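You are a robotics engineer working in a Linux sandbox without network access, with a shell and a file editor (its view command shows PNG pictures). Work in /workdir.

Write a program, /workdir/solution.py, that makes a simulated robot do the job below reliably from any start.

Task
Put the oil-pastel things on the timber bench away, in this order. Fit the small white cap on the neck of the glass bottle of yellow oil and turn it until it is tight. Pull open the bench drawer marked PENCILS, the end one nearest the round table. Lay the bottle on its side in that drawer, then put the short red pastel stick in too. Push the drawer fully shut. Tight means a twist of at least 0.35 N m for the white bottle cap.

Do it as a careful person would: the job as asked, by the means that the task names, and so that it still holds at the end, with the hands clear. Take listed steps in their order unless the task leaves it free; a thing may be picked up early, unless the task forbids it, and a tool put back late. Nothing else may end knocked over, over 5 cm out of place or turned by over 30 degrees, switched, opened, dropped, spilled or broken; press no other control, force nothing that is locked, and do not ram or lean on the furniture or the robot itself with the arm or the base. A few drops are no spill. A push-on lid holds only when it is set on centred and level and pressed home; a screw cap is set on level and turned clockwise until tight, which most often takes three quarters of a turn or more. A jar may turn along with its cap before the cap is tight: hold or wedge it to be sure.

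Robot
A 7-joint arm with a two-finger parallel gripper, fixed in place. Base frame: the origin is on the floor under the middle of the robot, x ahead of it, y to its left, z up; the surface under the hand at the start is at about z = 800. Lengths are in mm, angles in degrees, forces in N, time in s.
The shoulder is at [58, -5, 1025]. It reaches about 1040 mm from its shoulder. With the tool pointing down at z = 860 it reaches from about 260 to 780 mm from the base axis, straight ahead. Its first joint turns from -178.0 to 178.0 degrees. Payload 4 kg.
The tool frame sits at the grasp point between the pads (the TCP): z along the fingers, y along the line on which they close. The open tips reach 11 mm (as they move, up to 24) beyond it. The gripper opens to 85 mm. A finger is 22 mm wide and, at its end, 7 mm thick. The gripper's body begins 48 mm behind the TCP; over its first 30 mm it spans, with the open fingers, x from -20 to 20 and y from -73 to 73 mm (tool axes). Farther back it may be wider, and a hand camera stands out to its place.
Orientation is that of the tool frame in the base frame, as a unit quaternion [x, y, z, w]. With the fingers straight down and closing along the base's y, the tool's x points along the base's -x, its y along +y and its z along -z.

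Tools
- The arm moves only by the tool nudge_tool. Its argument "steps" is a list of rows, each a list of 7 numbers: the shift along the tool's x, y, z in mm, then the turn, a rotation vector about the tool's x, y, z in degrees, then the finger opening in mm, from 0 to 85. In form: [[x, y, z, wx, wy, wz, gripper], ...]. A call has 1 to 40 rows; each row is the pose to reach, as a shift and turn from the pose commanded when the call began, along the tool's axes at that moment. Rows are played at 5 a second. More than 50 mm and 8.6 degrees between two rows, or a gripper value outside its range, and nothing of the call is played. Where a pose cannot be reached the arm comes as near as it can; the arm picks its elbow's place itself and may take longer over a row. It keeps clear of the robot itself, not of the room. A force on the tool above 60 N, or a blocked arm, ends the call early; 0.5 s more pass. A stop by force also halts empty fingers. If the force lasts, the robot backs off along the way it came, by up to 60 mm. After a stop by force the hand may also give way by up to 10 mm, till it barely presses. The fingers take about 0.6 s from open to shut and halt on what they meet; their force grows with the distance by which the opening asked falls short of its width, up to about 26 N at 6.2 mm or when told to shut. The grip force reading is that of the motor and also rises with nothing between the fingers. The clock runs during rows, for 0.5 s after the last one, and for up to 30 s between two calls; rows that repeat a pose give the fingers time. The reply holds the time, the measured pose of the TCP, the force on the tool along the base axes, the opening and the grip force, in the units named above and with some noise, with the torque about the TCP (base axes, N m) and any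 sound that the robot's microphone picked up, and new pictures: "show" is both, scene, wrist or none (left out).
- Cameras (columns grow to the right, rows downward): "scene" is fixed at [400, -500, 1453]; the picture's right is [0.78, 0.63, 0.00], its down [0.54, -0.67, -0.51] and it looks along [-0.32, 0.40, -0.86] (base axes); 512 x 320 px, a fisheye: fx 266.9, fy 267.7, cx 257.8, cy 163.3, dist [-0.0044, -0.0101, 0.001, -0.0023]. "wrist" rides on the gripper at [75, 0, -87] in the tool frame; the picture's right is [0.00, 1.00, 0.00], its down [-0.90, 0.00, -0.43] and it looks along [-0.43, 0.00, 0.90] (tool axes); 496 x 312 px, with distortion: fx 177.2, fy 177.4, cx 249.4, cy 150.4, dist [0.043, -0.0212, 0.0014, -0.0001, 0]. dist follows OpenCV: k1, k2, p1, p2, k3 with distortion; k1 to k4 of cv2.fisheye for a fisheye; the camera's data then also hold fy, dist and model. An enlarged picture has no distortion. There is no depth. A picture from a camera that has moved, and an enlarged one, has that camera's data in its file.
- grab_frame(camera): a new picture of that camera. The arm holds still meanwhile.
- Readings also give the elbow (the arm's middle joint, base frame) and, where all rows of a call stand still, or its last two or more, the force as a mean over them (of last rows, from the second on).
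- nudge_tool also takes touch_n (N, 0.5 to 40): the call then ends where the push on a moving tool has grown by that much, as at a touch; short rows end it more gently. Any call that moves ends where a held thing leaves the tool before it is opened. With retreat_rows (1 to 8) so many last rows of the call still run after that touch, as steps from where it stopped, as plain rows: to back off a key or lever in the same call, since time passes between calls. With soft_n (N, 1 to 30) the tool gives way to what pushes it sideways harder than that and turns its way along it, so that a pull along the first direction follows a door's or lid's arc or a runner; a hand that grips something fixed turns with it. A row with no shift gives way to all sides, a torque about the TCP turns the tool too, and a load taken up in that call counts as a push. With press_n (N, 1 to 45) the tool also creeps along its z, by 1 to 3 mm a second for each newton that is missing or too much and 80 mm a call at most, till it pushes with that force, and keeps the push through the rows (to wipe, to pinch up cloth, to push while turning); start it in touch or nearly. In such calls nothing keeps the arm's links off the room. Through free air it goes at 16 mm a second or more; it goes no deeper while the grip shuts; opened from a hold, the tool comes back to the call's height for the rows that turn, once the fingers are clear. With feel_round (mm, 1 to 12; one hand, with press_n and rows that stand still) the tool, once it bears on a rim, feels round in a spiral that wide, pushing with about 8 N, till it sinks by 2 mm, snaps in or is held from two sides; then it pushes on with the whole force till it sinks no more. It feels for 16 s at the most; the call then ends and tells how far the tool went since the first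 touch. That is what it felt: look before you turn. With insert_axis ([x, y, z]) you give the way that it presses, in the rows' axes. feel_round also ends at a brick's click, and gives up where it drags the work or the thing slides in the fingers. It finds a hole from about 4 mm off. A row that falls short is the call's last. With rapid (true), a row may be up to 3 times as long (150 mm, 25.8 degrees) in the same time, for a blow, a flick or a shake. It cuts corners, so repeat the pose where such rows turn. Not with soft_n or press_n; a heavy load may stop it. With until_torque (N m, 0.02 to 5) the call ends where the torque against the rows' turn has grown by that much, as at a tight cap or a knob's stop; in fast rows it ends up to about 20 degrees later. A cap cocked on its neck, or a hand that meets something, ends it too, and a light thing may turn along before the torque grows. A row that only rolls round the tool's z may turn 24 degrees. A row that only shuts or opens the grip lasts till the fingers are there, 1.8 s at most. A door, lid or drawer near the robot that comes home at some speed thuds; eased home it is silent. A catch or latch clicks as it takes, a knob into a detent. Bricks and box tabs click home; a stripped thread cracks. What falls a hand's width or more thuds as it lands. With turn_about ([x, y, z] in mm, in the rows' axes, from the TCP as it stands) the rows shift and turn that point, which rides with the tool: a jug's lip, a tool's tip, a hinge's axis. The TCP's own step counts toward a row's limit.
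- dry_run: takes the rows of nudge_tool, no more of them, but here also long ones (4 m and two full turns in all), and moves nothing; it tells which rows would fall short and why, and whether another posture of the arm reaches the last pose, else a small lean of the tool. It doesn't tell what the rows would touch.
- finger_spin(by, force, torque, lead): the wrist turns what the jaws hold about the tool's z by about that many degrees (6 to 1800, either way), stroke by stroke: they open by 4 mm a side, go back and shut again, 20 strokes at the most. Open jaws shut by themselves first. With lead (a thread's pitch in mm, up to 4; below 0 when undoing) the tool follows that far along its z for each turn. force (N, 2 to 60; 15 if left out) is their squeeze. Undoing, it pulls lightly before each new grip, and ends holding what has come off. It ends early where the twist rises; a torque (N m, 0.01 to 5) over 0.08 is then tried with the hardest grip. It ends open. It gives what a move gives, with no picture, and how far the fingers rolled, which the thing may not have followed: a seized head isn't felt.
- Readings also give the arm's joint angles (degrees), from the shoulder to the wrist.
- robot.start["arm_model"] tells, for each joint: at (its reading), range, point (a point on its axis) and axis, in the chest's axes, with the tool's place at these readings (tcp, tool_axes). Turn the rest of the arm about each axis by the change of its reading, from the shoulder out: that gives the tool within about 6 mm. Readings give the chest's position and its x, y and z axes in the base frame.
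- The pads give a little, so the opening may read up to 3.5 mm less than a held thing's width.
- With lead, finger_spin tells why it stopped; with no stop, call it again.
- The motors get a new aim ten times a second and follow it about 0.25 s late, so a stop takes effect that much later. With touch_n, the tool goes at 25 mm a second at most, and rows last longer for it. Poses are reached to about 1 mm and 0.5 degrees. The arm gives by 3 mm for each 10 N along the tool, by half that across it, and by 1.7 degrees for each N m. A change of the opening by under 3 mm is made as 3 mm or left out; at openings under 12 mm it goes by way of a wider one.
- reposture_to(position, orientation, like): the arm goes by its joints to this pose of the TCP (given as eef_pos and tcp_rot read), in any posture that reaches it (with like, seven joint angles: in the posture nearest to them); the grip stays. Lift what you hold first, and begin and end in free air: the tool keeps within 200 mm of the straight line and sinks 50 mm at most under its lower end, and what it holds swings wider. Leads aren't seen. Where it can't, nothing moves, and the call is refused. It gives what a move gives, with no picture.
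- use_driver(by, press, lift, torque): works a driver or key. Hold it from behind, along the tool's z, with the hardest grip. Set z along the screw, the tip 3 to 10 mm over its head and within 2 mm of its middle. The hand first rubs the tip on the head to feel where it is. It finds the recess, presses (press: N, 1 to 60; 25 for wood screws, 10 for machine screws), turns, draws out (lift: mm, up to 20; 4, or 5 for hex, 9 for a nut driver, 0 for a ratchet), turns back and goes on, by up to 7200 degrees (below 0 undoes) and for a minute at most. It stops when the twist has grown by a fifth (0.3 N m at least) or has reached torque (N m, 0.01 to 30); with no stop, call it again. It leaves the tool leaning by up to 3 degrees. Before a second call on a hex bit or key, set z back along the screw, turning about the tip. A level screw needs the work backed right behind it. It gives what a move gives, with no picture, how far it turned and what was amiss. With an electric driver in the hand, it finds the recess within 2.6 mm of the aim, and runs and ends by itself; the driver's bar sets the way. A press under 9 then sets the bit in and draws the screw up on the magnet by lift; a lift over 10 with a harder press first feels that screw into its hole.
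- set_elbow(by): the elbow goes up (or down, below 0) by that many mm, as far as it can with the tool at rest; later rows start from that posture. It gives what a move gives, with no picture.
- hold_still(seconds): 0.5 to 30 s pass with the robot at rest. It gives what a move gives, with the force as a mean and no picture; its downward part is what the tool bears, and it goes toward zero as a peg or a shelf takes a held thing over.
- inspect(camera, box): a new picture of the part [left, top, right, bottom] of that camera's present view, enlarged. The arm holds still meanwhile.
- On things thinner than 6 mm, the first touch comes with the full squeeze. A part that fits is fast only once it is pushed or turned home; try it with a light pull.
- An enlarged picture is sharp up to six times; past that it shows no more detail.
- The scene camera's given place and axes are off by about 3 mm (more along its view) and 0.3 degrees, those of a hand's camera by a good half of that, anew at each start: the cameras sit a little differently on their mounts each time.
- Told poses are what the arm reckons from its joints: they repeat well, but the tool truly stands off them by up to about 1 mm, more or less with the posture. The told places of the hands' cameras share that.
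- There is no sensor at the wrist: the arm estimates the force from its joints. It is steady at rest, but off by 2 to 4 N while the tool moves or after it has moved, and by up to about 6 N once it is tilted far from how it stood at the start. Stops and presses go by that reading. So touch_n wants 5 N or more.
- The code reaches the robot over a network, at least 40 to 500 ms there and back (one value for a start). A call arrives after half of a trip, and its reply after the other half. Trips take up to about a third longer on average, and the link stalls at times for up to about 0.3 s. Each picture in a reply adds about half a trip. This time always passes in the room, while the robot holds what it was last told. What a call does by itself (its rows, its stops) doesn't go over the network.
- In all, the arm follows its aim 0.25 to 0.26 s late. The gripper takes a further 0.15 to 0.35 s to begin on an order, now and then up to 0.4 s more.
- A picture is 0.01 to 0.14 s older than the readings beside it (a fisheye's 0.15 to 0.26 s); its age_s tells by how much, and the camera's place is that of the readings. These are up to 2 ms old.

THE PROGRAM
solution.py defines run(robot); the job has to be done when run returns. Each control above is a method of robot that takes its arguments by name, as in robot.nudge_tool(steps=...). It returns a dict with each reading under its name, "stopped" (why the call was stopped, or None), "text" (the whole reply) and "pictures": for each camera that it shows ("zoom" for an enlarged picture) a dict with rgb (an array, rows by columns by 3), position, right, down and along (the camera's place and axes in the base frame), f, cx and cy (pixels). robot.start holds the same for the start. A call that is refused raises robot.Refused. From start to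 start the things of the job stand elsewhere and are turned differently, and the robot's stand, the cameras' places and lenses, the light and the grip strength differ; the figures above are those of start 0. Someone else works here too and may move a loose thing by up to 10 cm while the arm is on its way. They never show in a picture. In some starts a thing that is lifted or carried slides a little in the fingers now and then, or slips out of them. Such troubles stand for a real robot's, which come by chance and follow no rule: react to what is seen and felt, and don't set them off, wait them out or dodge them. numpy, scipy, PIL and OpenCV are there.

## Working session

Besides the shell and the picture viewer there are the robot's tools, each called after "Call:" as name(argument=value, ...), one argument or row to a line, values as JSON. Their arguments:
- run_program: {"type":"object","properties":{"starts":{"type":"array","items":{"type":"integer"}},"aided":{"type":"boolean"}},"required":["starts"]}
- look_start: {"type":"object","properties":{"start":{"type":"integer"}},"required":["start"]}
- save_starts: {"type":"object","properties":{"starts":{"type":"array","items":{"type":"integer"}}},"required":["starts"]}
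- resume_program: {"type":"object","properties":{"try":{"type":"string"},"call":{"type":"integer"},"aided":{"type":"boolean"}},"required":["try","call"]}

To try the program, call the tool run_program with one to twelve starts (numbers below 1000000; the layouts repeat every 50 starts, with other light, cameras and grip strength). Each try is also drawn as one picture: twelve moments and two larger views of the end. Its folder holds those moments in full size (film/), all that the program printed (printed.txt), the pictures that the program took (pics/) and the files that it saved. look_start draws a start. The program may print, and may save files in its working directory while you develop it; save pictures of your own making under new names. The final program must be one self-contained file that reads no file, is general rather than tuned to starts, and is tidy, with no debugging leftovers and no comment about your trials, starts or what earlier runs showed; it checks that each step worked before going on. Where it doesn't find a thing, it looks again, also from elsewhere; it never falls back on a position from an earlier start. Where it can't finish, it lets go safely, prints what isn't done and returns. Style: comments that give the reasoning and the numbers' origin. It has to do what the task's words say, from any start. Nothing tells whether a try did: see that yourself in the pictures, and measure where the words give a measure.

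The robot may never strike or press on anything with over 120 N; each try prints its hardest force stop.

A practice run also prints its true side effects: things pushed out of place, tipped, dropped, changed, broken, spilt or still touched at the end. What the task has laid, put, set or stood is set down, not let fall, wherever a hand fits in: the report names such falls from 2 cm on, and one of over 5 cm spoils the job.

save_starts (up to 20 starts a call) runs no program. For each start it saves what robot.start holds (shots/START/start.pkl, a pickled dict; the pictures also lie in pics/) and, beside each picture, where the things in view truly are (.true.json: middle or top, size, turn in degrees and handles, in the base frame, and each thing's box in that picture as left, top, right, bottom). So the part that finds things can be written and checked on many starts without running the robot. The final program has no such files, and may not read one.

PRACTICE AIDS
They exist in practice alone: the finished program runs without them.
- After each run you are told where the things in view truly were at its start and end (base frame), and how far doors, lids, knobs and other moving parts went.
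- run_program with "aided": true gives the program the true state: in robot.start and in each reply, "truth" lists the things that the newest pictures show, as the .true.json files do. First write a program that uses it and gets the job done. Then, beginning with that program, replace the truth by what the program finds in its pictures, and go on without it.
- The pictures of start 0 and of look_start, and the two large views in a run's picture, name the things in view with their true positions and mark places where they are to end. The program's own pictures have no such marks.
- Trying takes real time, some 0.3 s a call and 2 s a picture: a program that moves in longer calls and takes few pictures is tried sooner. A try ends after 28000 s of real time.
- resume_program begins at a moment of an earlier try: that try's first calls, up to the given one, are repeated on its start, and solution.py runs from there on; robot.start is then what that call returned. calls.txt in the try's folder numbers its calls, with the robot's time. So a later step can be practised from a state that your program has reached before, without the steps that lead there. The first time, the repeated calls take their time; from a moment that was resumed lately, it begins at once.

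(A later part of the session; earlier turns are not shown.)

Call:
run_program(
  starts=[11,18,19,20,21,13,12],
  aided=true,
)

```text
start 11: the program ran to its end; ended at 413 s after 217 calls; force stops 0; side effects: none; picture: runs/033_start11/film.png
truly, at the start (base frame, mm): linseed oil bottle middle [765.0, 480.0, 871.0], turned -36.0 degrees; pencils drawer middle [647.0, 317.0, 670.0], slid to 0.0 (shut 0.0, open 340.0); dark red pastel middle [615.0, 337.0, 806.0], turned 10.0 degrees
truly, at the end (base frame, mm): pencils drawer middle [647.0, 317.0, 670.0], slid to -0.0 (shut 0.0, open 340.0)
truly, parts that move: pencils drawer slides from 0 (shut) to 340 (open) mm: 0 at the start, 0 to 278.2 on the way, -0 at the end; rags drawer slides from 0 (shut) to 340 (open) mm: 0 at the start, 0 to 0 on the way, 0 at the end
!! cap moved True False 49

start 18: the program ran to its end; ended at 511 s after 270 calls; force stops 0; side effects: none; picture: runs/033_start18/film.png
truly, at the start (base frame, mm): linseed oil bottle middle [618.0, 639.0, 871.0], turned -6.0 degrees; pencils drawer middle [728.0, 399.0, 670.0], slid to 0.0 (shut 0.0, open 340.0); dark red pastel middle [954.0, 420.0, 806.0], turned 110.0 degrees
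truly, at the end (base frame, mm): pencils drawer middle [728.0, 399.0, 670.0], slid to -0.0 (shut 0.0, open 340.0)
truly, parts that move: pencils drawer slides from 0 (shut) to 340 (open) mm: 0 at the start, 0 to 298.7 on the way, -0 at the end; rags drawer slides from 0 (shut) to 340 (open) mm: 0 at the start, 0 to 0 on the way, 0 at the end; easel board turns from 0 (shut) to 65 (open) degrees: -0 at the start, -0 to -0 on the way, -0 at the end
!! cap moved True True 51
!! cap moved True False 69
!! again cap [485.  447.7 811. ] [490.7 448.2 811.2]
!! pick failed cap 72
!! cap moved True True 90
!! cap moved True False 107

start 19: the program ran to its end; ended at 243 s after 157 calls; force stops 0; side effects: oil bottle/cap on the floor; spilled 127 ml or g; something was spilt; picture: runs/033_start19/film.png
truly, at the start (base frame, mm): linseed oil bottle middle [1034.0, -104.0, 871.0], turned -89.0 degrees; pencils drawer middle [747.0, -183.0, 670.0], slid to 0.0 (shut 0.0, open 340.0); dark red pastel middle [823.0, -211.0, 806.0], turned 137.0 degrees
truly, at the end (base frame, mm): linseed oil bottle middle [620.0, -118.0, 829.0], turned 166.0 degrees; pencils drawer middle [747.0, -183.0, 670.0], slid to 0.0 (shut 0.0, open 340.0); dark red pastel middle [661.0, -315.0, 806.0], turned 80.0 degrees; rags drawer middle [747.0, -528.0, 670.0], slid to 0.0 (shut 0.0, open 340.0); raw linen canvas middle [925.0, -500.0, 809.0], turned -88.0 degrees
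truly, parts that move: pencils drawer slides from 0 (shut) to 340 (open) mm: 0 at the start, 0 to 0 on the way, 0 at the end; rags drawer slides from 0 (shut) to 340 (open) mm: 0 at the start, 0 to 0 on the way, 0 at the end
!! cap moved True True 49
!! again cap [ 663.3 -145.3  817. ] [ 674.3 -144.3  817. ]
!! pick failed cap 61
!! cap moved False False 61
!! again cap [ 674.3 -144.3  817. ] None
!! pick failed cap 106
!! cap moved False False 106
!! again cap [ 611.3 -112.3  817. ] [ 531.3 -184.3  817. ]
!! pick failed cap 118
!! cap moved False False 118
!! again cap [ 531.3 -184.3  817. ] [ 611.3 -157.3  817. ]
!! pick failed cap 125
!! cap moved False False 125
!! again cap [ 611.3 -157.3  817. ] [ 613.3 -110.3  817. ]
!! pick failed cap 133
!! cap moved False False 133
!! again cap [ 613.3 -110.3  817. ] [ 603.3 -157.3  817. ]
!! pick failed cap 141
!! cap moved False False 141
!! again cap [ 603.3 -157.3  817. ] [ 610.3 -160.3  817. ]
Stopped: the arm didn't get where it was sent. Not done: capping the bottle, opening the drawer, laying the bottle in the drawer, putting the pastel in, shutting the drawer.
The hand couldn't be taken clear.

start 20: the program ran to its end; ended at 379 s after 204 calls; force stops 0; side effects: none; picture: runs/033_start20/film.png
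truly, at the start (base frame, mm): linseed oil bottle middle [374.0, -834.0, 871.0], turned -77.0 degrees; pencils drawer middle [368.0, -647.0, 670.0], slid to 0.0 (shut 0.0, open 340.0); dark red pastel middle [390.0, -689.0, 806.0], turned 95.0 degrees
truly, at the end (base frame, mm): pencils drawer middle [368.0, -647.0, 670.0], slid to 0.0 (shut 0.0, open 340.0)
truly, parts that move: pencils drawer slides from 0 (shut) to 340 (open) mm: 0 at the start, 0 to 298.2 on the way, 0 at the end; rags drawer slides from 0 (shut) to 340 (open) mm: 0 at the start, 0 to 0 on the way, 0 at the end
!! cap moved True True 49
!! cap moved True False 69

start 21: the program ran to its end; ended at 533 s after 293 calls; force stops 0; side effects: none; picture: runs/033_start21/film.png
truly, at the start (base frame, mm): linseed oil bottle middle [524.0, 443.0, 871.0], turned 3.0 degrees; pencils drawer middle [647.0, 367.0, 670.0], slid to 0.0 (shut 0.0, open 340.0); dark red pastel middle [793.0, 425.0, 806.0], turned 6.0 degrees
truly, at the end (base frame, mm): pencils drawer middle [647.0, 367.0, 670.0], slid to -0.0 (shut 0.0, open 340.0)
truly, parts that move: pencils drawer slides from 0 (shut) to 340 (open) mm: 0 at the start, 0 to 277.8 on the way, -0 at the end; rags drawer slides from 0 (shut) to 340 (open) mm: 0 at the start, 0 to 0 on the way, 0 at the end
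!! cap moved True True 35
!! pick failed cap 52
!! cap moved False False 52
!! pick failed cap 66
!! cap moved False False 66
!! pick failed cap 82
!! cap moved False False 82
!! pick failed cap 96
!! cap moved False False 96
!! pick failed cap 110
!! cap moved False False 110
!! pick failed cap 125
!! cap moved False False 125
!! pick failed cap 139
!! cap moved False False 139
!! cap moved True False 156

start 13: the program ran to its end; ended at 390 s after 174 calls; force stops 0; side effects: oil bottle was dropped, not set down; picture: runs/033_start13/film.png
truly, at the start (base frame, mm): linseed oil bottle middle [853.0, -26.0, 871.0], turned 47.0 degrees; pencils drawer middle [799.0, -308.0, 670.0], slid to 0.0 (shut 0.0, open 340.0); dark red pastel middle [820.0, -214.0, 806.0], turned 134.0 degrees
truly, at the end (base frame, mm): pencils drawer middle [799.0, -308.0, 670.0], slid to 0.0 (shut 0.0, open 340.0)
truly, parts that move: pencils drawer slides from 0 (shut) to 340 (open) mm: 0 at the start, 0 to 299.1 on the way, 0 at the end; rags drawer slides from 0 (shut) to 340 (open) mm: 0 at the start, 0 to 0 on the way, 0 at the end
!! FAULT ['drop', 'go<lay_bottle', 0, 0.5, 8] 111
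!! let go 115

start 12: the program ran to its end; ended at 273 s after 121 calls; force stops 0; side effects: none; picture: runs/033_start12/film.png
truly, at the start (base frame, mm): linseed oil bottle middle [618.0, 584.0, 871.0], turned -130.0 degrees; pencils drawer middle [728.0, 329.0, 670.0], slid to 0.0 (shut 0.0, open 340.0); dark red pastel middle [602.0, 222.0, 806.0], turned 54.0 degrees
truly, at the end (base frame, mm): linseed oil bottle middle [622.0, 316.0, 871.0], turned -177.0 degrees; pencils drawer middle [728.0, 329.0, 670.0], slid to 0.0 (shut 0.0, open 340.0); dark red pastel middle [602.0, 222.0, 806.0], turned 54.0 degrees; white bottle cap middle [551.0, 410.0, 811.0], turned -45.0 degrees
truly, parts that move: pencils drawer slides from 0 (shut) to 340 (open) mm: 0 at the start, 0 to 0 on the way, 0 at the end
!! again cap [549.5 409.  813. ] [550.5 409.  817. ]
!! pick failed cap 42
!! again cap [550.5 409.  817. ] [550.2 411.7 812.8]
!! pick failed cap 46
!! cap moved False False 46
!! again cap [550.  410.7 812.2] [550.  409.7 817. ]
!! pick failed cap 54
!! again cap [550.  409.7 817. ] [551.5 411.7 812.2]
!! pick failed cap 58
!! cap moved False False 58
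!! again cap [549.5 410.7 813.5] [550.5 409.7 817. ]
!! pick failed cap 66
!! again cap [550.5 409.7 817. ] [551.  411.7 812. ]
!! pick failed cap 70
!! cap moved False False 70
!! again cap [549.5 410.2 812.8] [551.5 409.2 817. ]
!! pick failed cap 78
!! again cap [551.5 409.2 817. ] [550.7 412.2 812.5]
!! pick failed cap 82
!! cap moved False False 82
!! again cap [553.2 410.7 812.8] [551.2 410.7 817. ]
!! pick failed cap 90
!! again cap [551.2 410.7 817. ] [548.5 409.5 812. ]
!! pick failed cap 94
!! cap moved False False 94
!! again cap [549.5 409.  812.8] [550.5 409.  817. ]
!! pick failed cap 102
!! again cap [550.5 409.  817. ] [551.7 411.  812.8]
!! pick failed cap 106
!! cap moved False False 106
!! again cap [549.5 410.  813. ] [550.5 409.  817. ]
!! pick failed cap 114
!! again cap [550.5 409.  817. ] [550.  411.2 812.2]
!! pick failed cap 118
!! cap moved False False 118
Stopped: a step kept going wrong. Not done: capping the bottle, opening the drawer, laying the bottle in the drawer, putting the pastel in, shutting the drawer.
!! let go 121
```

```bash
cd /workdir; for s in 12 19 21 18 20; do echo == $s; grep -E 'LOOK cap|grip<pick|feel<pick|cap moved|set_down' runs/033_start$s/log.txt | sed -E 's/nudge_tool<//; s/M \[[^]]*\]//; s/ j \[.*//' | cut -c1-130 | head -42; done
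```

```text
== 12
  LOOK cap [550.7 412.2 812.2] 0  score 0.70 change 3.0 err [-0.3  2.2] tilt 0
18 t33 grip<pick<move_on_bench<move_on_bench<rearrange<cap_bottle p [555.4, 523.1, 1020.2] F [3.8, 1.9, 0.9]  w 85.3 0.1
25 t40 feel<pick<move_on_bench<move_on_bench<rearrange<cap_bottle p [614.2, 579.7, 842.0] F [1.6, 2.2, -2.4]  w 85.3 0.1
28 t44 grip<pick<move_on_bench<move_on_bench<rearrange<cap_bottle p [614.1, 580.2, 842.4] F [1.0, 2.8, -0.3]  w 56.5 34.5
31 t52 feel<set_down<move_on_bench<move_on_bench<rearrange<cap_bottle p [615.9, 316.0, 842.3] F [-0.4, 3.0, -3.2]  w 56.5 35.2
32 t54 grip<set_down<move_on_bench<move_on_bench<rearrange<cap_bottle p [616.0, 315.4, 841.2] F [1.5, 2.0, -0.9]  w 84.8 0.0
37 t69 grip<pick<cap_bottle p [544.8, 406.9, 1020.4] F [0.2, 1.0, 0.7]  w 60.1 0.0
  LOOK cap [549.5 409.  813. ] 0  score 0.71 change 3.6 err [-1.5 -1. ] tilt 0
  LOOK cap [550.5 409.  817. ] 147 lying score 0.75 change inf err [-0.5 -1. ] tilt 0
45 t89 grip<pick<move_on_bench<move_on_bench<cap_bottle p [493.1, 446.4, 1019.7] F [1.2, 2.9, -0.4]  w 64.0 0.1
  LOOK cap [550.2 411.7 812.8] 0  score 0.73 change inf err [-0.8  1.7] tilt 0
!! cap moved False False 46
49 t102 grip<pick<cap_bottle p [544.4, 406.7, 1020.2] F [0.5, -0.4, -0.3]  w 60.1 0.1
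  LOOK cap [550.  410.7 812.2] 0  score 0.72 change 1.1 err [-1.   0.7] tilt 0
  LOOK cap [550.  409.7 817. ] 84 lying score 0.74 change inf err [-1.  -0.3] tilt 0
57 t119 grip<pick<move_on_bench<move_on_bench<cap_bottle p [495.8, 424.8, 1020.5] F [-1.1, 2.6, 1.2]  w 84.8 0.1
  LOOK cap [551.5 411.7 812.2] 0  score 0.73 change inf err [0.5 1.7] tilt 0
!! cap moved False False 58
61 t133 grip<pick<cap_bottle p [544.6, 406.5, 1020.3] F [0.5, 1.8, -0.3]  w 60.1 0.0
  LOOK cap [549.5 410.7 813.5] 0  score 0.71 change 2.6 err [-1.5  0.7] tilt 0
  LOOK cap [550.5 409.7 817. ] 135 lying score 0.77 change inf err [-0.5 -0.3] tilt 0
69 t151 grip<pick<move_on_bench<move_on_bench<cap_bottle p [498.8, 449.6, 1020.5] F [0.1, 1.3, 0.4]  w 64.0 0.1
  LOOK cap [551.  411.7 812. ] 0  score 0.73 change inf err [-0.   1.7] tilt 0
!! cap moved False False 70
73 t164 grip<pick<cap_bottle p [544.3, 406.6, 1020.0] F [0.8, 0.0, -0.9]  w 60.1 0.0
  LOOK cap [549.5 410.2 812.8] 0  score 0.71 change 2.2 err [-1.5  0.2] tilt 0
  LOOK cap [551.5 409.2 817. ] 135 lying score 0.77 change inf err [ 0.5 -0.8] tilt 0
81 t182 grip<pick<move_on_bench<move_on_bench<cap_bottle p [499.4, 449.6, 1020.4] F [0.4, -0.6, 0.7]  w 64.0 0.1
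  LOOK cap [550.7 412.2 812.5] 0  score 0.73 change inf err [-0.3  2.2] tilt 0
!! cap moved False False 82
85 t190 grip<pick<cap_bottle p [544.4, 406.6, 1019.7] F [1.1, 0.1, -0.9]  w 60.1 0.1
  LOOK cap [553.2 410.7 812.8] 0  score 0.70 change 2.9 err [2.2 0.7] tilt 0
  LOOK cap [551.2 410.7 817. ] 13 lying score 0.74 change inf err [0.2 0.7] tilt 0
93 t205 grip<pick<move_on_bench<move_on_bench<cap_bottle p [486.5, 376.2, 1020.4] F [0.7, 2.2, -0.6]  w 76.0 0.0
  LOOK cap [548.5 409.5 812. ] 0  score 0.73 change inf err [-2.5 -0.5] tilt 0
!! cap moved False False 94
97 t216 grip<pick<cap_bottle p [544.6, 406.4, 1020.3] F [0.9, 1.1, -1.7]  w 60.1 0.0
  LOOK cap [549.5 409.  812.8] 0  score 0.72 change 1.3 err [-1.5 -1. ] tilt 0
  LOOK cap [550.5 409.  817. ] 147 lying score 0.76 change inf err [-0.5 -1. ] tilt 0
105 t236 grip<pick<move_on_bench<move_on_bench<cap_bottle p [507.9, 433.6, 1019.8] F [1.5, 1.5, 0.0]  w 76.0 0.0
  LOOK cap [551.7 411.  812.8] 0  score 0.74 change inf err [0.7 1. ] tilt 0
!! cap moved False False 106
== 19
  LOOK cap [681.7   1.2 810.8] 0  score 0.75 change 2.0 err [1.7 1.2] tilt 0
17 t30 grip<pick<move_on_bench<move_on_bench<rearrange<cap_bottle p [938.9, -92.9, 1020.0] F [-1.9, -1.5, 1.6]  w 85.0 0.0
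24 t37 feel<pick<move_on_bench<move_on_bench<rearrange<cap_bottle p [1033.8, -102.3, 838.0] F [-2.8, -0.6, 0.9]  w 85.0 0.1
26 t39 grip<pick<move_on_bench<move_on_bench<rearrange<cap_bottle p [1033.7, -101.7, 836.8] F [-2.5, -3.0, 3.6]  w 56.2 25.0
29 t49 feel<set_down<move_on_bench<move_on_bench<rearrange<cap_bottle p [676.0, -133.6, 836.8] F [-2.4, -1.2, -1.4]  w 56.2 24.5
30 t51 grip<set_down<move_on_bench<move_on_bench<rearrange<cap_bottle p [676.1, -133.6, 836.9] F [-2.1, -1.2, 0.5]  w 85.0 0.0
34 t62 grip<pick<move_on_bench<move_on_bench<cap_bottle p [611.7, 0.7, 1019.9] F [-0.8, -1.0, 0.9]  w 60.5 0.1
  LOOK cap [681.5   2.  810.2] 0  score 0.75 change inf err [1.5 2. ] tilt 0
  LOOK cap [681.5   2.5 809.8] 0  score 0.73 change inf err [1.5 2.5] tilt 0
  LOOK cap [681.7   2.2 809.8] 0  score 0.73 change inf err [1.7 2.2] tilt 0
41 t69 feel<pick<move_on_bench<move_on_bench<cap_bottle p [671.9, 2.8, 822.7] F [-1.9, -1.5, 1.9]  w 60.5 0.0
43 t71 grip<pick<move_on_bench<move_on_bench<cap_bottle p [671.8, 3.0, 823.4] F [-2.0, -1.5, 1.9]  w 33.9 25.0
46 t80 feel<set_down<move_on_bench<move_on_bench<cap_bottle p [638.6, 13.8, 830.2] F [-0.4, 0.1, 0.2]  w 33.9 24.4
47 t82 grip<set_down<move_on_bench<move_on_bench<cap_bottle p [638.6, 13.8, 830.2] F [-0.3, 0.3, -0.2]  w 60.5 0.0
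!! cap moved True True 49
  LOOK cap [ 617.3 -203.3  817. ] 97 lying score 0.50 change inf err [ -15.7 -217.3] tilt 90
  LOOK cap [ 602.3 -205.3  817. ] 180 lying score 0.52 change inf err [ -30.7 -219.3] tilt 90
  LOOK cap [ 663.3 -145.3  817. ] 28 lying score 0.52 change inf err [  30.3 -159.3] tilt 90
56 t100 grip<pick<move_on_bench<move_on_bench<cap_bottle p [607.4, -197.7, 1019.6] F [-0.3, 0.3, 1.0]  w 76.4 0.1
  LOOK cap [ 673.3 -143.3  817. ] 252 lying score 0.52 change 23.2 err [  40.3 -157.3] tilt 90
  LOOK cap [718.3 -72.3 817. ] -3 lying score 0.46 change 53.6 err [ 85.3 -86.3] tilt 90
  LOOK cap [ 674.3 -144.3  817. ] 255 lying score 0.53 change 3.2 err [  41.3 -158.3] tilt 90
  LOOK cap [ 673.3 -143.3  817. ] 253 lying score 0.53 change 44.9 err [  40.3 -157.3] tilt 90
!! cap moved False False 61
64 t109 grip<pick<move_on_bench<move_on_bench<rearrange<cap_bottle p [767.3, -219.9, 1019.8] F [-0.7, 0.7, 0.0]  w 53.8 0.0
71 t115 feel<pick<move_on_bench<move_on_bench<rearrange<cap_bottle p [818.5, -211.1, 829.0] F [-1.2, -0.8, 1.4]  w 54.2 0.0
73 t118 grip<pick<move_on_bench<move_on_bench<rearrange<cap_bottle p [819.1, -211.2, 829.7] F [-0.5, -0.4, 2.6]  w 12.1 25.0
76 t124 feel<set_down<move_on_bench<move_on_bench<rearrange<cap_bottle p [657.8, -314.4, 829.9] F [0.1, -0.6, 2.1]  w 12.1 24.5
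77 t126 grip<set_down<move_on_bench<move_on_bench<rearrange<cap_bottle p [658.3, -314.4, 830.1] F [0.4, -0.8, 1.2]  w 53.8 0.0
82 t138 grip<pick<move_on_bench<move_on_bench<rearrange<cap_bottle p [634.8, -219.9, 1019.9] F [-0.6, -0.9, 0.1]  w 85.0 0.1
89 t145 feel<pick<move_on_bench<move_on_bench<rearrange<cap_bottle p [674.6, -134.4, 837.3] F [-0.5, -1.6, 1.8]  w 85.0 0.0
92 t148 grip<pick<move_on_bench<move_on_bench<rearrange<cap_bottle p [675.4, -134.0, 837.1] F [-0.6, 0.4, 1.0]  w 56.6 24.5
95 t154 feel<set_down<move_on_bench<move_on_bench<rearrange<cap_bottle p [647.1, 12.1, 870.9] F [0.6, 0.3, -1.5]  w 56.6 25.1
96 t155 feel<set_down<move_on_bench<move_on_bench<rearrange<cap_bottle p [647.5, 12.0, 870.7] F [0.0, 0.1, 0.8]  w 56.6 25.1
97 t157 grip<set_down<move_on_bench<move_on_bench<rearrange<cap_bottle p [647.6, 11.8, 870.6] F [1.0, 0.2, -0.6]  w 85.0 0.3
101 t165 grip<pick<move_on_bench<move_on_bench<cap_bottle p [643.4, -197.7, 1020.4] F [-0.4, 0.1, 1.3]  w 76.0 0.0
  LOOK cap [ 685.3 -122.3  817. ] 3 lying score 0.37 change 45.9 err [  52.3 -136.3] tilt 90
  LOOK cap [ 605.3 -155.3  817. ] 52 lying score 0.49 change 5.1 err [ -27.7 -169.3] tilt 90
  LOOK cap [ 636.3 -100.3  817. ] 248 lying score 0.49 change 1.1 err [   3.3 -114.3] tilt 90
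  LOOK cap [ 636.3 -100.3  817. ] 248 lying score 0.49 change 49.2 err [   3.3 -114.3] tilt 90
!! cap moved False False 106
  LOOK cap [ 611.3 -112.3  817. ] 250 lying score 0.58 change inf err [ -21.7 -126.3] tilt 90
== 21
  LOOK cap [579.7 549.2 810.8] 0  score 0.73 change 2.8 
16 t34 grip<pick<move_on_bench<move_on_bench<cap_bottle p [519.3, 563.5, 1020.2] F [0.8, 1.5, -0.6]  w 60.0 0.0
  LOOK cap [581.7 550.2 811. ] 0  score 0.74 change inf err [1.7 0.2] tilt 0
  LOOK cap [581.7 550.2 809.5] 0  score 0.72 change inf err [1.7 0.2] tilt 0
  LOOK cap [582.  550.  809.2] 0  score 0.72 change inf err [ 2. -0.] tilt 0
23 t41 feel<pick<move_on_bench<move_on_bench<cap_bottle p [573.0, 552.4, 825.1] F [0.5, 2.1, -0.5]  w 60.0 0.0
25 t44 grip<pick<move_on_bench<move_on_bench<cap_bottle p [573.4, 552.5, 825.2] F [1.6, 1.8, -0.6]  w 34.0 27.9
32 t69 feel<set_down<move_on_bench<move_on_bench<cap_bottle p [536.7, 255.6, 829.7] F [0.1, -1.5, 0.2]  w 34.0 27.7
33 t70 grip<set_down<move_on_bench<move_on_bench<cap_bottle p [536.9, 255.5, 829.6] F [0.6, -0.8, -0.6]  w 60.0 0.0
!! cap moved True True 35
  LOOK cap [537. 273. 817.] 327 lying score 0.79 change inf err [1. 2.] tilt 90
40 t89 grip<pick<move_on_bench<move_on_bench<cap_bottle p [560.8, 226.7, 1019.8] F [-0.2, -1.7, -1.1]  w 84.8 0.0
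  LOOK cap [535. 273. 817.] 327 lying score 0.82 change 2.0 err [-1.  2.] tilt 90
  LOOK cap [536. 273. 817.] 327 lying score 0.81 change 1.0 err [-0.  2.] tilt 90
  LOOK cap [536. 273. 817.] 327 lying score 0.81 change 0.0 err [-0.  2.] tilt 90
47 t97 feel<pick<move_on_bench<move_on_bench<cap_bottle p [539.6, 266.2, 828.7] F [0.5, -1.7, -1.0]  w 84.8 0.0
49 t100 grip<pick<move_on_bench<move_on_bench<cap_bottle p [538.8, 267.0, 828.3] F [-0.4, -1.5, -0.7]  w 40.4 27.8
50 t102 grip<pick<move_on_bench<move_on_bench<cap_bottle p [538.8, 266.9, 828.3] F [-0.6, -1.5, -0.9]  w 85.2 0.0
!! cap moved False False 52
54 t109 grip<pick<move_on_bench<move_on_bench<cap_bottle p [559.0, 226.6, 1019.9] F [1.1, -1.0, -0.7]  w 85.2 0.0
  LOOK cap [539. 279. 817.] 327 lying score 0.82 change 6.7 err [-0.  2.] tilt 90
  LOOK cap [539. 279. 817.] 327 lying score 0.81 change 0.0 err [-0.  2.] tilt 90
  LOOK cap [539. 279. 817.] 327 lying score 0.81 change 0.0 err [-0.  2.] tilt 90
61 t116 feel<pick<move_on_bench<move_on_bench<cap_bottle p [542.9, 271.9, 828.4] F [-1.0, -1.1, -0.1]  w 85.2 0.1
63 t119 grip<pick<move_on_bench<move_on_bench<cap_bottle p [541.9, 272.6, 828.4] F [-0.7, -1.0, -1.0]  w 40.4 27.6
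64 t121 grip<pick<move_on_bench<move_on_bench<cap_bottle p [541.9, 272.6, 828.4] F [-0.4, -1.1, -1.1]  w 84.8 0.1
!! cap moved False False 66
68 t129 grip<pick<move_on_bench<move_on_bench<cap_bottle p [566.4, 223.1, 1020.3] F [-0.2, -1.6, -0.7]  w 84.8 0.2
  LOOK cap [540. 281. 817.] 327 lying score 0.81 change 2.2 err [-0.  1.] tilt 90
  LOOK cap [540. 281. 817.] 327 lying score 0.79 change 0.0 err [-0.  1.] tilt 90
  LOOK cap [540. 281. 817.] 327 lying score 0.79 change 0.0 err [-0.  1.] tilt 90
75 t136 feel<pick<move_on_bench<move_on_bench<cap_bottle p [543.8, 272.9, 825.9] F [0.6, -1.9, 0.2]  w 84.8 0.0
79 t141 grip<pick<move_on_bench<move_on_bench<cap_bottle p [543.2, 272.9, 826.6] F [-0.5, -2.3, -0.2]  w 40.4 27.6
80 t143 grip<pick<move_on_bench<move_on_bench<cap_bottle p [543.2, 273.0, 826.6] F [-0.6, -2.3, -0.1]  w 85.2 0.1
!! cap moved False False 82
84 t150 grip<pick<move_on_bench<move_on_bench<cap_bottle p [563.2, 234.0, 1019.9] F [-0.4, -2.5, 0.0]  w 85.2 0.0
  LOOK cap [540. 281. 817.] 327 lying score 0.82 change 0.0 err [-0.  2.] tilt 90
  LOOK cap [540. 280. 817.] 327 lying score 0.81 change 1.0 err [-0.  1.] tilt 90
  LOOK cap [540. 280. 817.] 327 lying score 0.81 change 0.0 err [-0.  1.] tilt 90
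91 t158 feel<pick<move_on_bench<move_on_bench<cap_bottle p [543.7, 273.7, 828.2] F [0.3, -1.9, 0.5]  w 85.2 0.0
93 t162 grip<pick<move_on_bench<move_on_bench<cap_bottle p [543.7, 273.2, 827.7] F [0.5, -2.1, 0.5]  w 40.0 27.9
94 t164 grip<pick<move_on_bench<move_on_bench<cap_bottle p [543.6, 273.3, 827.7] F [0.4, -1.7, 0.4]  w 85.2 0.0
== 18
  LOOK cap [553.5 481.6 811.5] 0  score 0.73 change 2.3 err [2.5 0.6] tilt 0
18 t41 grip<pick<move_on_bench<move_on_bench<rearrange<cap_bottle p [530.5, 634.3, 1019.9] F [2.0, -2.1, 1.9]  w 85.2 0.1
25 t49 feel<pick<move_on_bench<move_on_bench<rearrange<cap_bottle p [618.5, 638.0, 838.5] F [2.0, -1.5, 0.7]  w 85.2 0.0
28 t53 grip<pick<move_on_bench<move_on_bench<rearrange<cap_bottle p [618.4, 638.5, 838.5] F [2.3, -1.5, 1.3]  w 56.8 40.9
31 t62 feel<set_down<move_on_bench<move_on_bench<rearrange<cap_bottle p [612.3, 328.9, 837.9] F [0.3, -2.1, 0.2]  w 56.8 40.6
32 t63 grip<set_down<move_on_bench<move_on_bench<rearrange<cap_bottle p [613.4, 328.9, 837.8] F [2.3, -2.8, 1.6]  w 85.2 0.2
36 t72 grip<pick<move_on_bench<move_on_bench<cap_bottle p [485.7, 500.5, 1019.6] F [1.4, -3.0, 1.9]  w 60.0 0.0
  LOOK cap [552.5 480.1 811.2] 0  score 0.75 change inf err [ 1.5 -0.9] tilt 0
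  LOOK cap [552.5 480.1 811. ] 0  score 0.74 change inf err [ 1.5 -0.9] tilt 0
  LOOK cap [552.5 480.1 811.2] 0  score 0.73 change inf err [ 1.5 -0.9] tilt 0
43 t79 feel<pick<move_on_bench<move_on_bench<cap_bottle p [542.2, 482.7, 824.6] F [1.0, -1.3, 0.6]  w 60.0 0.1
45 t81 grip<pick<move_on_bench<move_on_bench<cap_bottle p [543.8, 483.0, 824.2] F [1.6, -2.3, 1.1]  w 33.6 41.2
48 t90 feel<set_down<move_on_bench<move_on_bench<cap_bottle p [510.4, 467.6, 831.8] F [0.9, 1.5, -1.5]  w 33.6 40.7
49 t92 grip<set_down<move_on_bench<move_on_bench<cap_bottle p [510.4, 467.6, 831.9] F [0.9, 1.6, -2.1]  w 60.8 0.1
!! cap moved True True 51
54 t102 grip<pick<move_on_bench<move_on_bench<cap_bottle p [434.3, 487.4, 1020.1] F [1.5, -1.7, 1.1]  w 64.8 0.0
  LOOK cap [502.6 458.1 817. ] 165 lying score 0.80 change 12.3 err [ 1.6 -0.9] tilt 90
  LOOK cap [501.6 458.1 817. ] 168 lying score 0.79 change 2.0 err [ 0.6 -0.9] tilt 90
  LOOK cap [502.6 458.1 817. ] 165 lying score 0.77 change 2.0 err [ 1.6 -0.9] tilt 90
61 t109 feel<pick<move_on_bench<move_on_bench<cap_bottle p [492.0, 460.1, 825.3] F [0.9, -1.6, 2.1]  w 64.8 0.1
63 t112 grip<pick<move_on_bench<move_on_bench<cap_bottle p [492.2, 460.2, 824.0] F [0.5, -1.9, 1.3]  w 34.4 40.9
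66 t121 feel<set_down<move_on_bench<move_on_bench<cap_bottle p [490.0, 446.1, 827.5] F [-0.3, 3.3, -0.7]  w 34.4 41.1
67 t123 grip<set_down<move_on_bench<move_on_bench<cap_bottle p [490.0, 446.1, 827.5] F [0.0, 3.6, -1.8]  w 64.0 0.1
!! cap moved True False 69
71 t135 grip<pick<cap_bottle p [485.1, 447.7, 1019.5] F [-0.9, -0.1, -1.9]  w 60.0 0.0
  LOOK cap [490.7 448.2 811.2] 0 INVERTED score 0.77 change inf err [1.7 0.2] tilt 180
75 t144 grip<pick<move_on_bench<move_on_bench<cap_bottle p [442.3, 397.7, 1019.9] F [1.8, 0.2, 1.7]  w 60.0 0.2
  LOOK cap [491.7 448.5 811.2] 0 INVERTED score 0.75 change 1.0 err [2.7 0.5] tilt 180
  LOOK cap [491.7 448.  811.5] 0 INVERTED score 0.75 change 0.6 err [ 2.7 -0. ] tilt 180
  LOOK cap [491.7 447.7 811.5] 0 INVERTED score 0.75 change 0.2 err [ 2.7 -0.3] tilt 180
82 t151 feel<pick<move_on_bench<move_on_bench<cap_bottle p [485.7, 441.3, 825.0] F [2.3, -2.5, 1.2]  w 60.0 0.0
84 t154 grip<pick<move_on_bench<move_on_bench<cap_bottle p [485.5, 441.2, 825.0] F [2.3, -1.4, 1.2]  w 34.0 40.7
87 t163 feel<set_down<move_on_bench<move_on_bench<cap_bottle p [492.1, 416.6, 831.3] F [-1.6, -0.9, 0.3]  w 34.0 40.3
88 t165 grip<set_down<move_on_bench<move_on_bench<cap_bottle p [491.9, 416.1, 830.8] F [-1.1, 0.9, -0.9]  w 60.8 0.1
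!! cap moved True True 90
92 t176 grip<pick<move_on_bench<move_on_bench<cap_bottle p [483.7, 356.7, 1020.0] F [0.4, 0.8, -0.5]  w 85.2 0.1
  LOOK cap [491.6 417.9 817. ] 225 lying score 0.82 change 11.7 err [2.6 1.9] tilt 90
  LOOK cap [491.6 417.9 817. ] 225 lying score 0.82 change 0.0 err [2.6 1.9] tilt 90
  LOOK cap [491.6 417.9 817. ] 225 lying score 0.82 change 0.0 err [2.6 1.9] tilt 90
99 t183 feel<pick<move_on_bench<move_on_bench<cap_bottle p [491.3, 411.1, 827.7] F [2.5, 0.4, 1.1]  w 85.2 0.0
101 t186 grip<pick<move_on_bench<move_on_bench<cap_bottle p [491.9, 410.1, 828.3] F [1.6, 2.7, -1.3]  w 38.8 40.1
104 t196 feel<set_down<move_on_bench<move_on_bench<cap_bottle p [512.6, 448.2, 829.4] F [2.1, -0.1, 1.2]  w 38.8 40.9
== 20
  LOOK cap [ 550.6 -580.5  811.5] 0  score 0.77 change 2.5 err [ 0.6 -0.5] tilt 0
16 t31 grip<pick<move_on_bench<move_on_bench<rearrange<cap_bottle p [341.0, -746.2, 1020.5] F [0.9, 2.4, -1.1]  w 85.2 0.0
23 t38 feel<pick<move_on_bench<move_on_bench<rearrange<cap_bottle p [372.9, -830.5, 839.9] F [0.4, 3.5, -1.0]  w 85.2 0.0
25 t41 grip<pick<move_on_bench<move_on_bench<rearrange<cap_bottle p [372.3, -830.0, 840.2] F [-0.3, 3.4, 0.6]  w 56.8 42.6
28 t49 feel<set_down<move_on_bench<move_on_bench<rearrange<cap_bottle p [209.7, -606.4, 841.2] F [0.1, 2.8, -4.4]  w 56.5 41.4
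29 t52 grip<set_down<move_on_bench<move_on_bench<rearrange<cap_bottle p [209.7, -606.3, 840.1] F [0.3, 2.2, -3.3]  w 85.2 0.1
34 t68 grip<pick<move_on_bench<move_on_bench<cap_bottle p [561.2, -527.4, 1019.8] F [1.6, 0.5, -3.4]  w 60.5 0.1
  LOOK cap [ 549.3 -580.2  811.8] 0  score 0.77 change inf err [-0.7 -0.2] tilt 0
  LOOK cap [ 549.1 -579.7  812.2] 0  score 0.74 change inf err [-0.9  0.3] tilt 0
  LOOK cap [ 549.1 -579.5  812.8] 0  score 0.71 change inf err [-0.9  0.5] tilt 0
41 t74 feel<pick<move_on_bench<move_on_bench<cap_bottle p [552.3, -572.8, 829.4] F [1.0, 4.3, -0.9]  w 60.5 0.1
43 t76 grip<pick<move_on_bench<move_on_bench<cap_bottle p [551.4, -572.9, 829.2] F [0.7, 2.8, -2.0]  w 34.0 43.0
46 t86 feel<set_down<move_on_bench<move_on_bench<cap_bottle p [469.6, -543.7, 829.8] F [0.0, -0.1, 1.6]  w 34.0 42.3
47 t88 grip<set_down<move_on_bench<move_on_bench<cap_bottle p [469.6, -543.7, 829.9] F [-0.2, 0.0, 1.0]  w 60.0 0.0
!! cap moved True True 49
  LOOK cap [ 474.6 -526.7  817. ] 215 lying score 0.79 change inf err [0.6 0.3] tilt 90
54 t106 grip<pick<move_on_bench<move_on_bench<cap_bottle p [420.3, -519.2, 1020.0] F [-0.6, 0.7, 2.0]  w 64.0 0.1
  LOOK cap [ 475.6 -527.7  817. ] 217 lying score 0.82 change 2.0 err [ 1.6 -0.7] tilt 90
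  LOOK cap [ 474.6 -527.7  817. ] 217 lying score 0.78 change 1.0 err [ 0.6 -0.7] tilt 90
  LOOK cap [ 475.6 -527.7  817. ] 217 lying score 0.79 change 1.0 err [ 1.6 -0.7] tilt 90
61 t112 feel<pick<move_on_bench<move_on_bench<cap_bottle p [468.8, -531.7, 827.7] F [-0.5, 0.3, 2.1]  w 64.0 0.1
63 t115 grip<pick<move_on_bench<move_on_bench<cap_bottle p [468.6, -531.8, 828.6] F [-0.9, -0.7, 1.1]  w 33.5 42.9
66 t125 feel<set_down<move_on_bench<move_on_bench<cap_bottle p [397.6, -536.2, 825.3] F [0.6, 3.6, 0.5]  w 33.5 43.2
67 t126 grip<set_down<move_on_bench<move_on_bench<cap_bottle p [397.5, -536.2, 825.3] F [0.8, 3.5, 0.0]  w 63.5 0.0
!! cap moved True False 69
71 t137 grip<pick<cap_bottle p [389.2, -540.1, 1020.1] F [1.1, 1.8, -1.3]  w 59.5 0.0
  LOOK cap [ 393.9 -541.   811. ] 0  score 0.77 change 4.0 err [-0.1 -2. ] tilt 0
  LOOK cap [ 393.4 -541.3  812. ] 0  score 0.74 change 1.1 err [-0.6 -2.3] tilt 0
  LOOK cap [ 393.4 -541.   812.5] 0  score 0.74 change 0.6 err [-0.6 -2. ] tilt 0
78 t144 feel<pick<cap_bottle p [393.9, -541.1, 827.3] F [-0.4, 0.4, 0.3]  w 59.5 0.0
80 t146 grip<pick<cap_bottle p [392.7, -541.6, 828.0] F [1.2, 1.9, -1.2]  w 34.5 42.5
131 t250 grip<pick<lay_bottle p [237.9, -517.6, 1020.1] F [1.8, 2.6, -2.0]  w 85.2 0.0
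138 t256 feel<pick<lay_bottle p [211.4, -607.7, 864.7] F [1.7, 4.1, -2.4]  w 85.2 0.0
140 t260 grip<pick<lay_bottle p [212.2, -608.3, 864.7] F [0.5, 3.6, -2.9]  w 56.8 43.0
149 t280 feel<set_down<lay_bottle p [424.8, -296.9, 671.3] F [-0.3, 0.0, -1.6]  w 56.8 43.0
150 t281 grip<set_down<lay_bottle p [424.8, -296.9, 671.3] F [-0.1, -0.2, 0.6]  w 85.2 0.1
155 t294 grip<pick<move_on_bench<move_on_bench<rearrange<put_pastel p [357.8, -616.6, 1019.9] F [1.5, 2.4, -1.8]  w 85.2 0.0
162 t301 feel<pick<move_on_bench<move_on_bench<rearrange<put_pastel p [388.8, -688.9, 827.7] F [0.3, 2.7, -0.9]  w 85.2 0.0
164 t303 grip<pick<move_on_bench<move_on_bench<rearrange<put_pastel p [389.2, -688.0, 828.7] F [-0.1, 2.3, -1.7]  w 64.0 42.9
167 t310 feel<set_down<move_on_bench<move_on_bench<rearrange<put_pastel p [238.5, -557.9, 828.7] F [1.9, 1.8, 0.9]  w 64.0 42.7
168 t312 grip<set_down<move_on_bench<move_on_bench<rearrange<put_pastel p [238.5, -557.9, 828.7] F [1.6, 1.2, 0.3]  w 85.2 0.0
172 t325 grip<pick<put_pastel p [238.2, -559.5, 1019.7] F [0.5, 1.1, -0.2]  w 35.5 0.0
```

```bash
cd /workdir; wc -l dev/parts/*; cat dev/build.sh; cat dev/parts/a_head.py
```

```text
   145 dev/parts/a_head.py
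   308 dev/parts/b_plan.py
    66 dev/parts/c0_thing.py
   334 dev/parts/c1_eyes.py
   223 dev/parts/c1_view.py
   748 dev/parts/d_job.py
    69 dev/parts/x_shim.py
    57 dev/parts/y_log.py
     8 dev/parts/z_collect.py
    51 dev/parts/z_fault.py
  2009 total
#!/bin/bash
cd /workdir/dev/parts
case $1 in
 dev) cat a_head.py b_plan.py c0_thing.py c1_eyes.py d_job.py y_log.py > /workdir/solution.py;;
 final) cat a_head.py b_plan.py c0_thing.py c1_eyes.py d_job.py > /workdir/solution.py;;
esac
python -m py_compile /workdir/solution.py; wc -l /workdir/solution.py
"""Cap the oil bottle, then put it and the red pastel away in the PENCILS drawer.

Everything is found with the wrist camera, because the scene camera need not
show the bench at all.  Lengths are in mm, angles in degrees, forces in N.
Poses are 4 x 4 matrices in the base frame.
"""
import itertools
from collections import Counter, namedtuple

import cv2
import numpy as np
from scipy.spatial.transform import Rotation

# The furniture, measured in wrist pictures.  Bench frame: origin on the floor
# under the top's front corner at the round table's end (the left one for who
# faces the drawers), x into the bench, y to the left.
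BENCH_Z = 800.0
BENCH_LENGTH, BENCH_DEPTH = 1700.0, 850.0
CLUTTER_X, CLUTTER_Y = 325.0, -468.0      # canvases and paints fill the top behind and right of this
DRAWER_Y = -283.0                 # middle of the end drawer, the PENCILS one
HANDLE_X, HANDLE_Z, HANDLE_WIDTH = -25.0, 690.0, 10.0
FRONT_X, FRONT_THICKNESS, FRONT_HALF_WIDTH = 13.0, 20.0, 164.0
DRAWER_HALF_WIDTH, DRAWER_FLOOR_Z, DRAWER_TOP_Z = 141.0, 638.0, 756.0

# The things, measured likewise; heights count from their foot.
CAP_RADIUS, CAP_HEIGHT = 17.0, 22.0
BOTTLE_RADIUS, BOTTLE_HEIGHT = 29.0, 143.0
CAPPED_HEIGHT = 147.0
BOTTLE_GRIP_HEIGHT = 62.0         # about its centre of mass, so it hangs level
PASTEL_LENGTH, PASTEL_WIDTH = 64.0, 12.0

UP = np.array([0.0, 0.0, 1.0])


class Stuck(Exception):
    """A step can't be finished."""


class Slipped(Exception):
    """What was carried has left the fingers, or turned in them."""


# ---------------------------------------------------------------- geometry

def unit(vector):
    return vector / np.linalg.norm(vector, axis=-1, keepdims=True)


def level(heading):
    """The horizontal unit vector with that heading."""
    angle = np.radians(heading)
    return np.array([np.cos(angle), np.sin(angle), 0.0])


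def heading_of(vector):
    return np.degrees(np.arctan2(vector[1], vector[0]))


def wrapped(angle, period=360.0):
    return (angle + period / 2) % period - period / 2


def at_height(point, z):
    return np.array([point[0], point[1], z], float)


def apart(a, b):
    """Horizontal distance."""
    return np.hypot(a[0] - b[0], a[1] - b[1])


def turn(axis, angle):
    return Rotation.from_euler(axis, angle, degrees=True).as_matrix()


def make_pose(position, rotation):
    pose = np.eye(4)
    pose[:3, :3], pose[:3, 3] = rotation, position
    return pose


def tool_pose(position, heading, pitch, roll=0.0):
    """The fingers point along heading, pitch below the horizontal.  Without
    roll they close horizontally and the camera rides on top."""
    z = level(heading) * np.cos(np.radians(pitch)) - UP * np.sin(np.radians(pitch))
    y = level(heading - 90)
    return make_pose(position, np.column_stack([np.cross(y, z), y, z]) @ turn("z", roll))


def heading_and_pitch(pose):
    """Of a tool pose without roll; the pitch in whole degrees."""
    heading = heading_of(pose[:3, 1]) + 90
    return heading, round(np.degrees(np.arctan2(-pose[2, 2], pose[:3, 2] @ level(heading))))


def placed(pose, position):
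    return make_pose(position, pose[:3, :3])


def shifted(pose, offset):
    return placed(pose, pose[:3, 3] + offset)


def raised_to(pose, z):
    return placed(pose, at_height(pose[:3, 3], z))


def backed(pose, distance):
    return shifted(pose, -distance * pose[:3, 2])


def rolled(pose, angle):
    return make_pose(pose[:3, 3], pose[:3, :3] @ turn("z", angle))


def to_base(frame, points):
    return np.asarray(points, float) @ frame[:3, :3].T + frame[:3, 3]


def to_local(frame, points):
    return (np.asarray(points, float) - frame[:3, 3]) @ frame[:3, :3]


# Obstacles are functions that give each point's distance from them.

def box(frame, low, high):
    middle, half = np.add(high, low) / 2, np.subtract(high, low) / 2

    def distance(points):
        beyond = np.abs(to_local(frame, points) - middle) - half
        return np.linalg.norm(np.maximum(beyond, 0), axis=-1) + np.minimum(beyond.max(axis=-1), 0)
    return distance


def rod(start, end, radius):
    start, span = np.asarray(start, float), np.subtract(end, start)

    def distance(points):
        part = np.clip((points - start) @ span / (span @ span), 0, 1)
        return np.linalg.norm(points - start - part[..., None] * span, axis=-1) - radius
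    return distance


def distance_from(obstacles, points):
    return np.min([obstacle(points) for obstacle in obstacles], axis=0)
```

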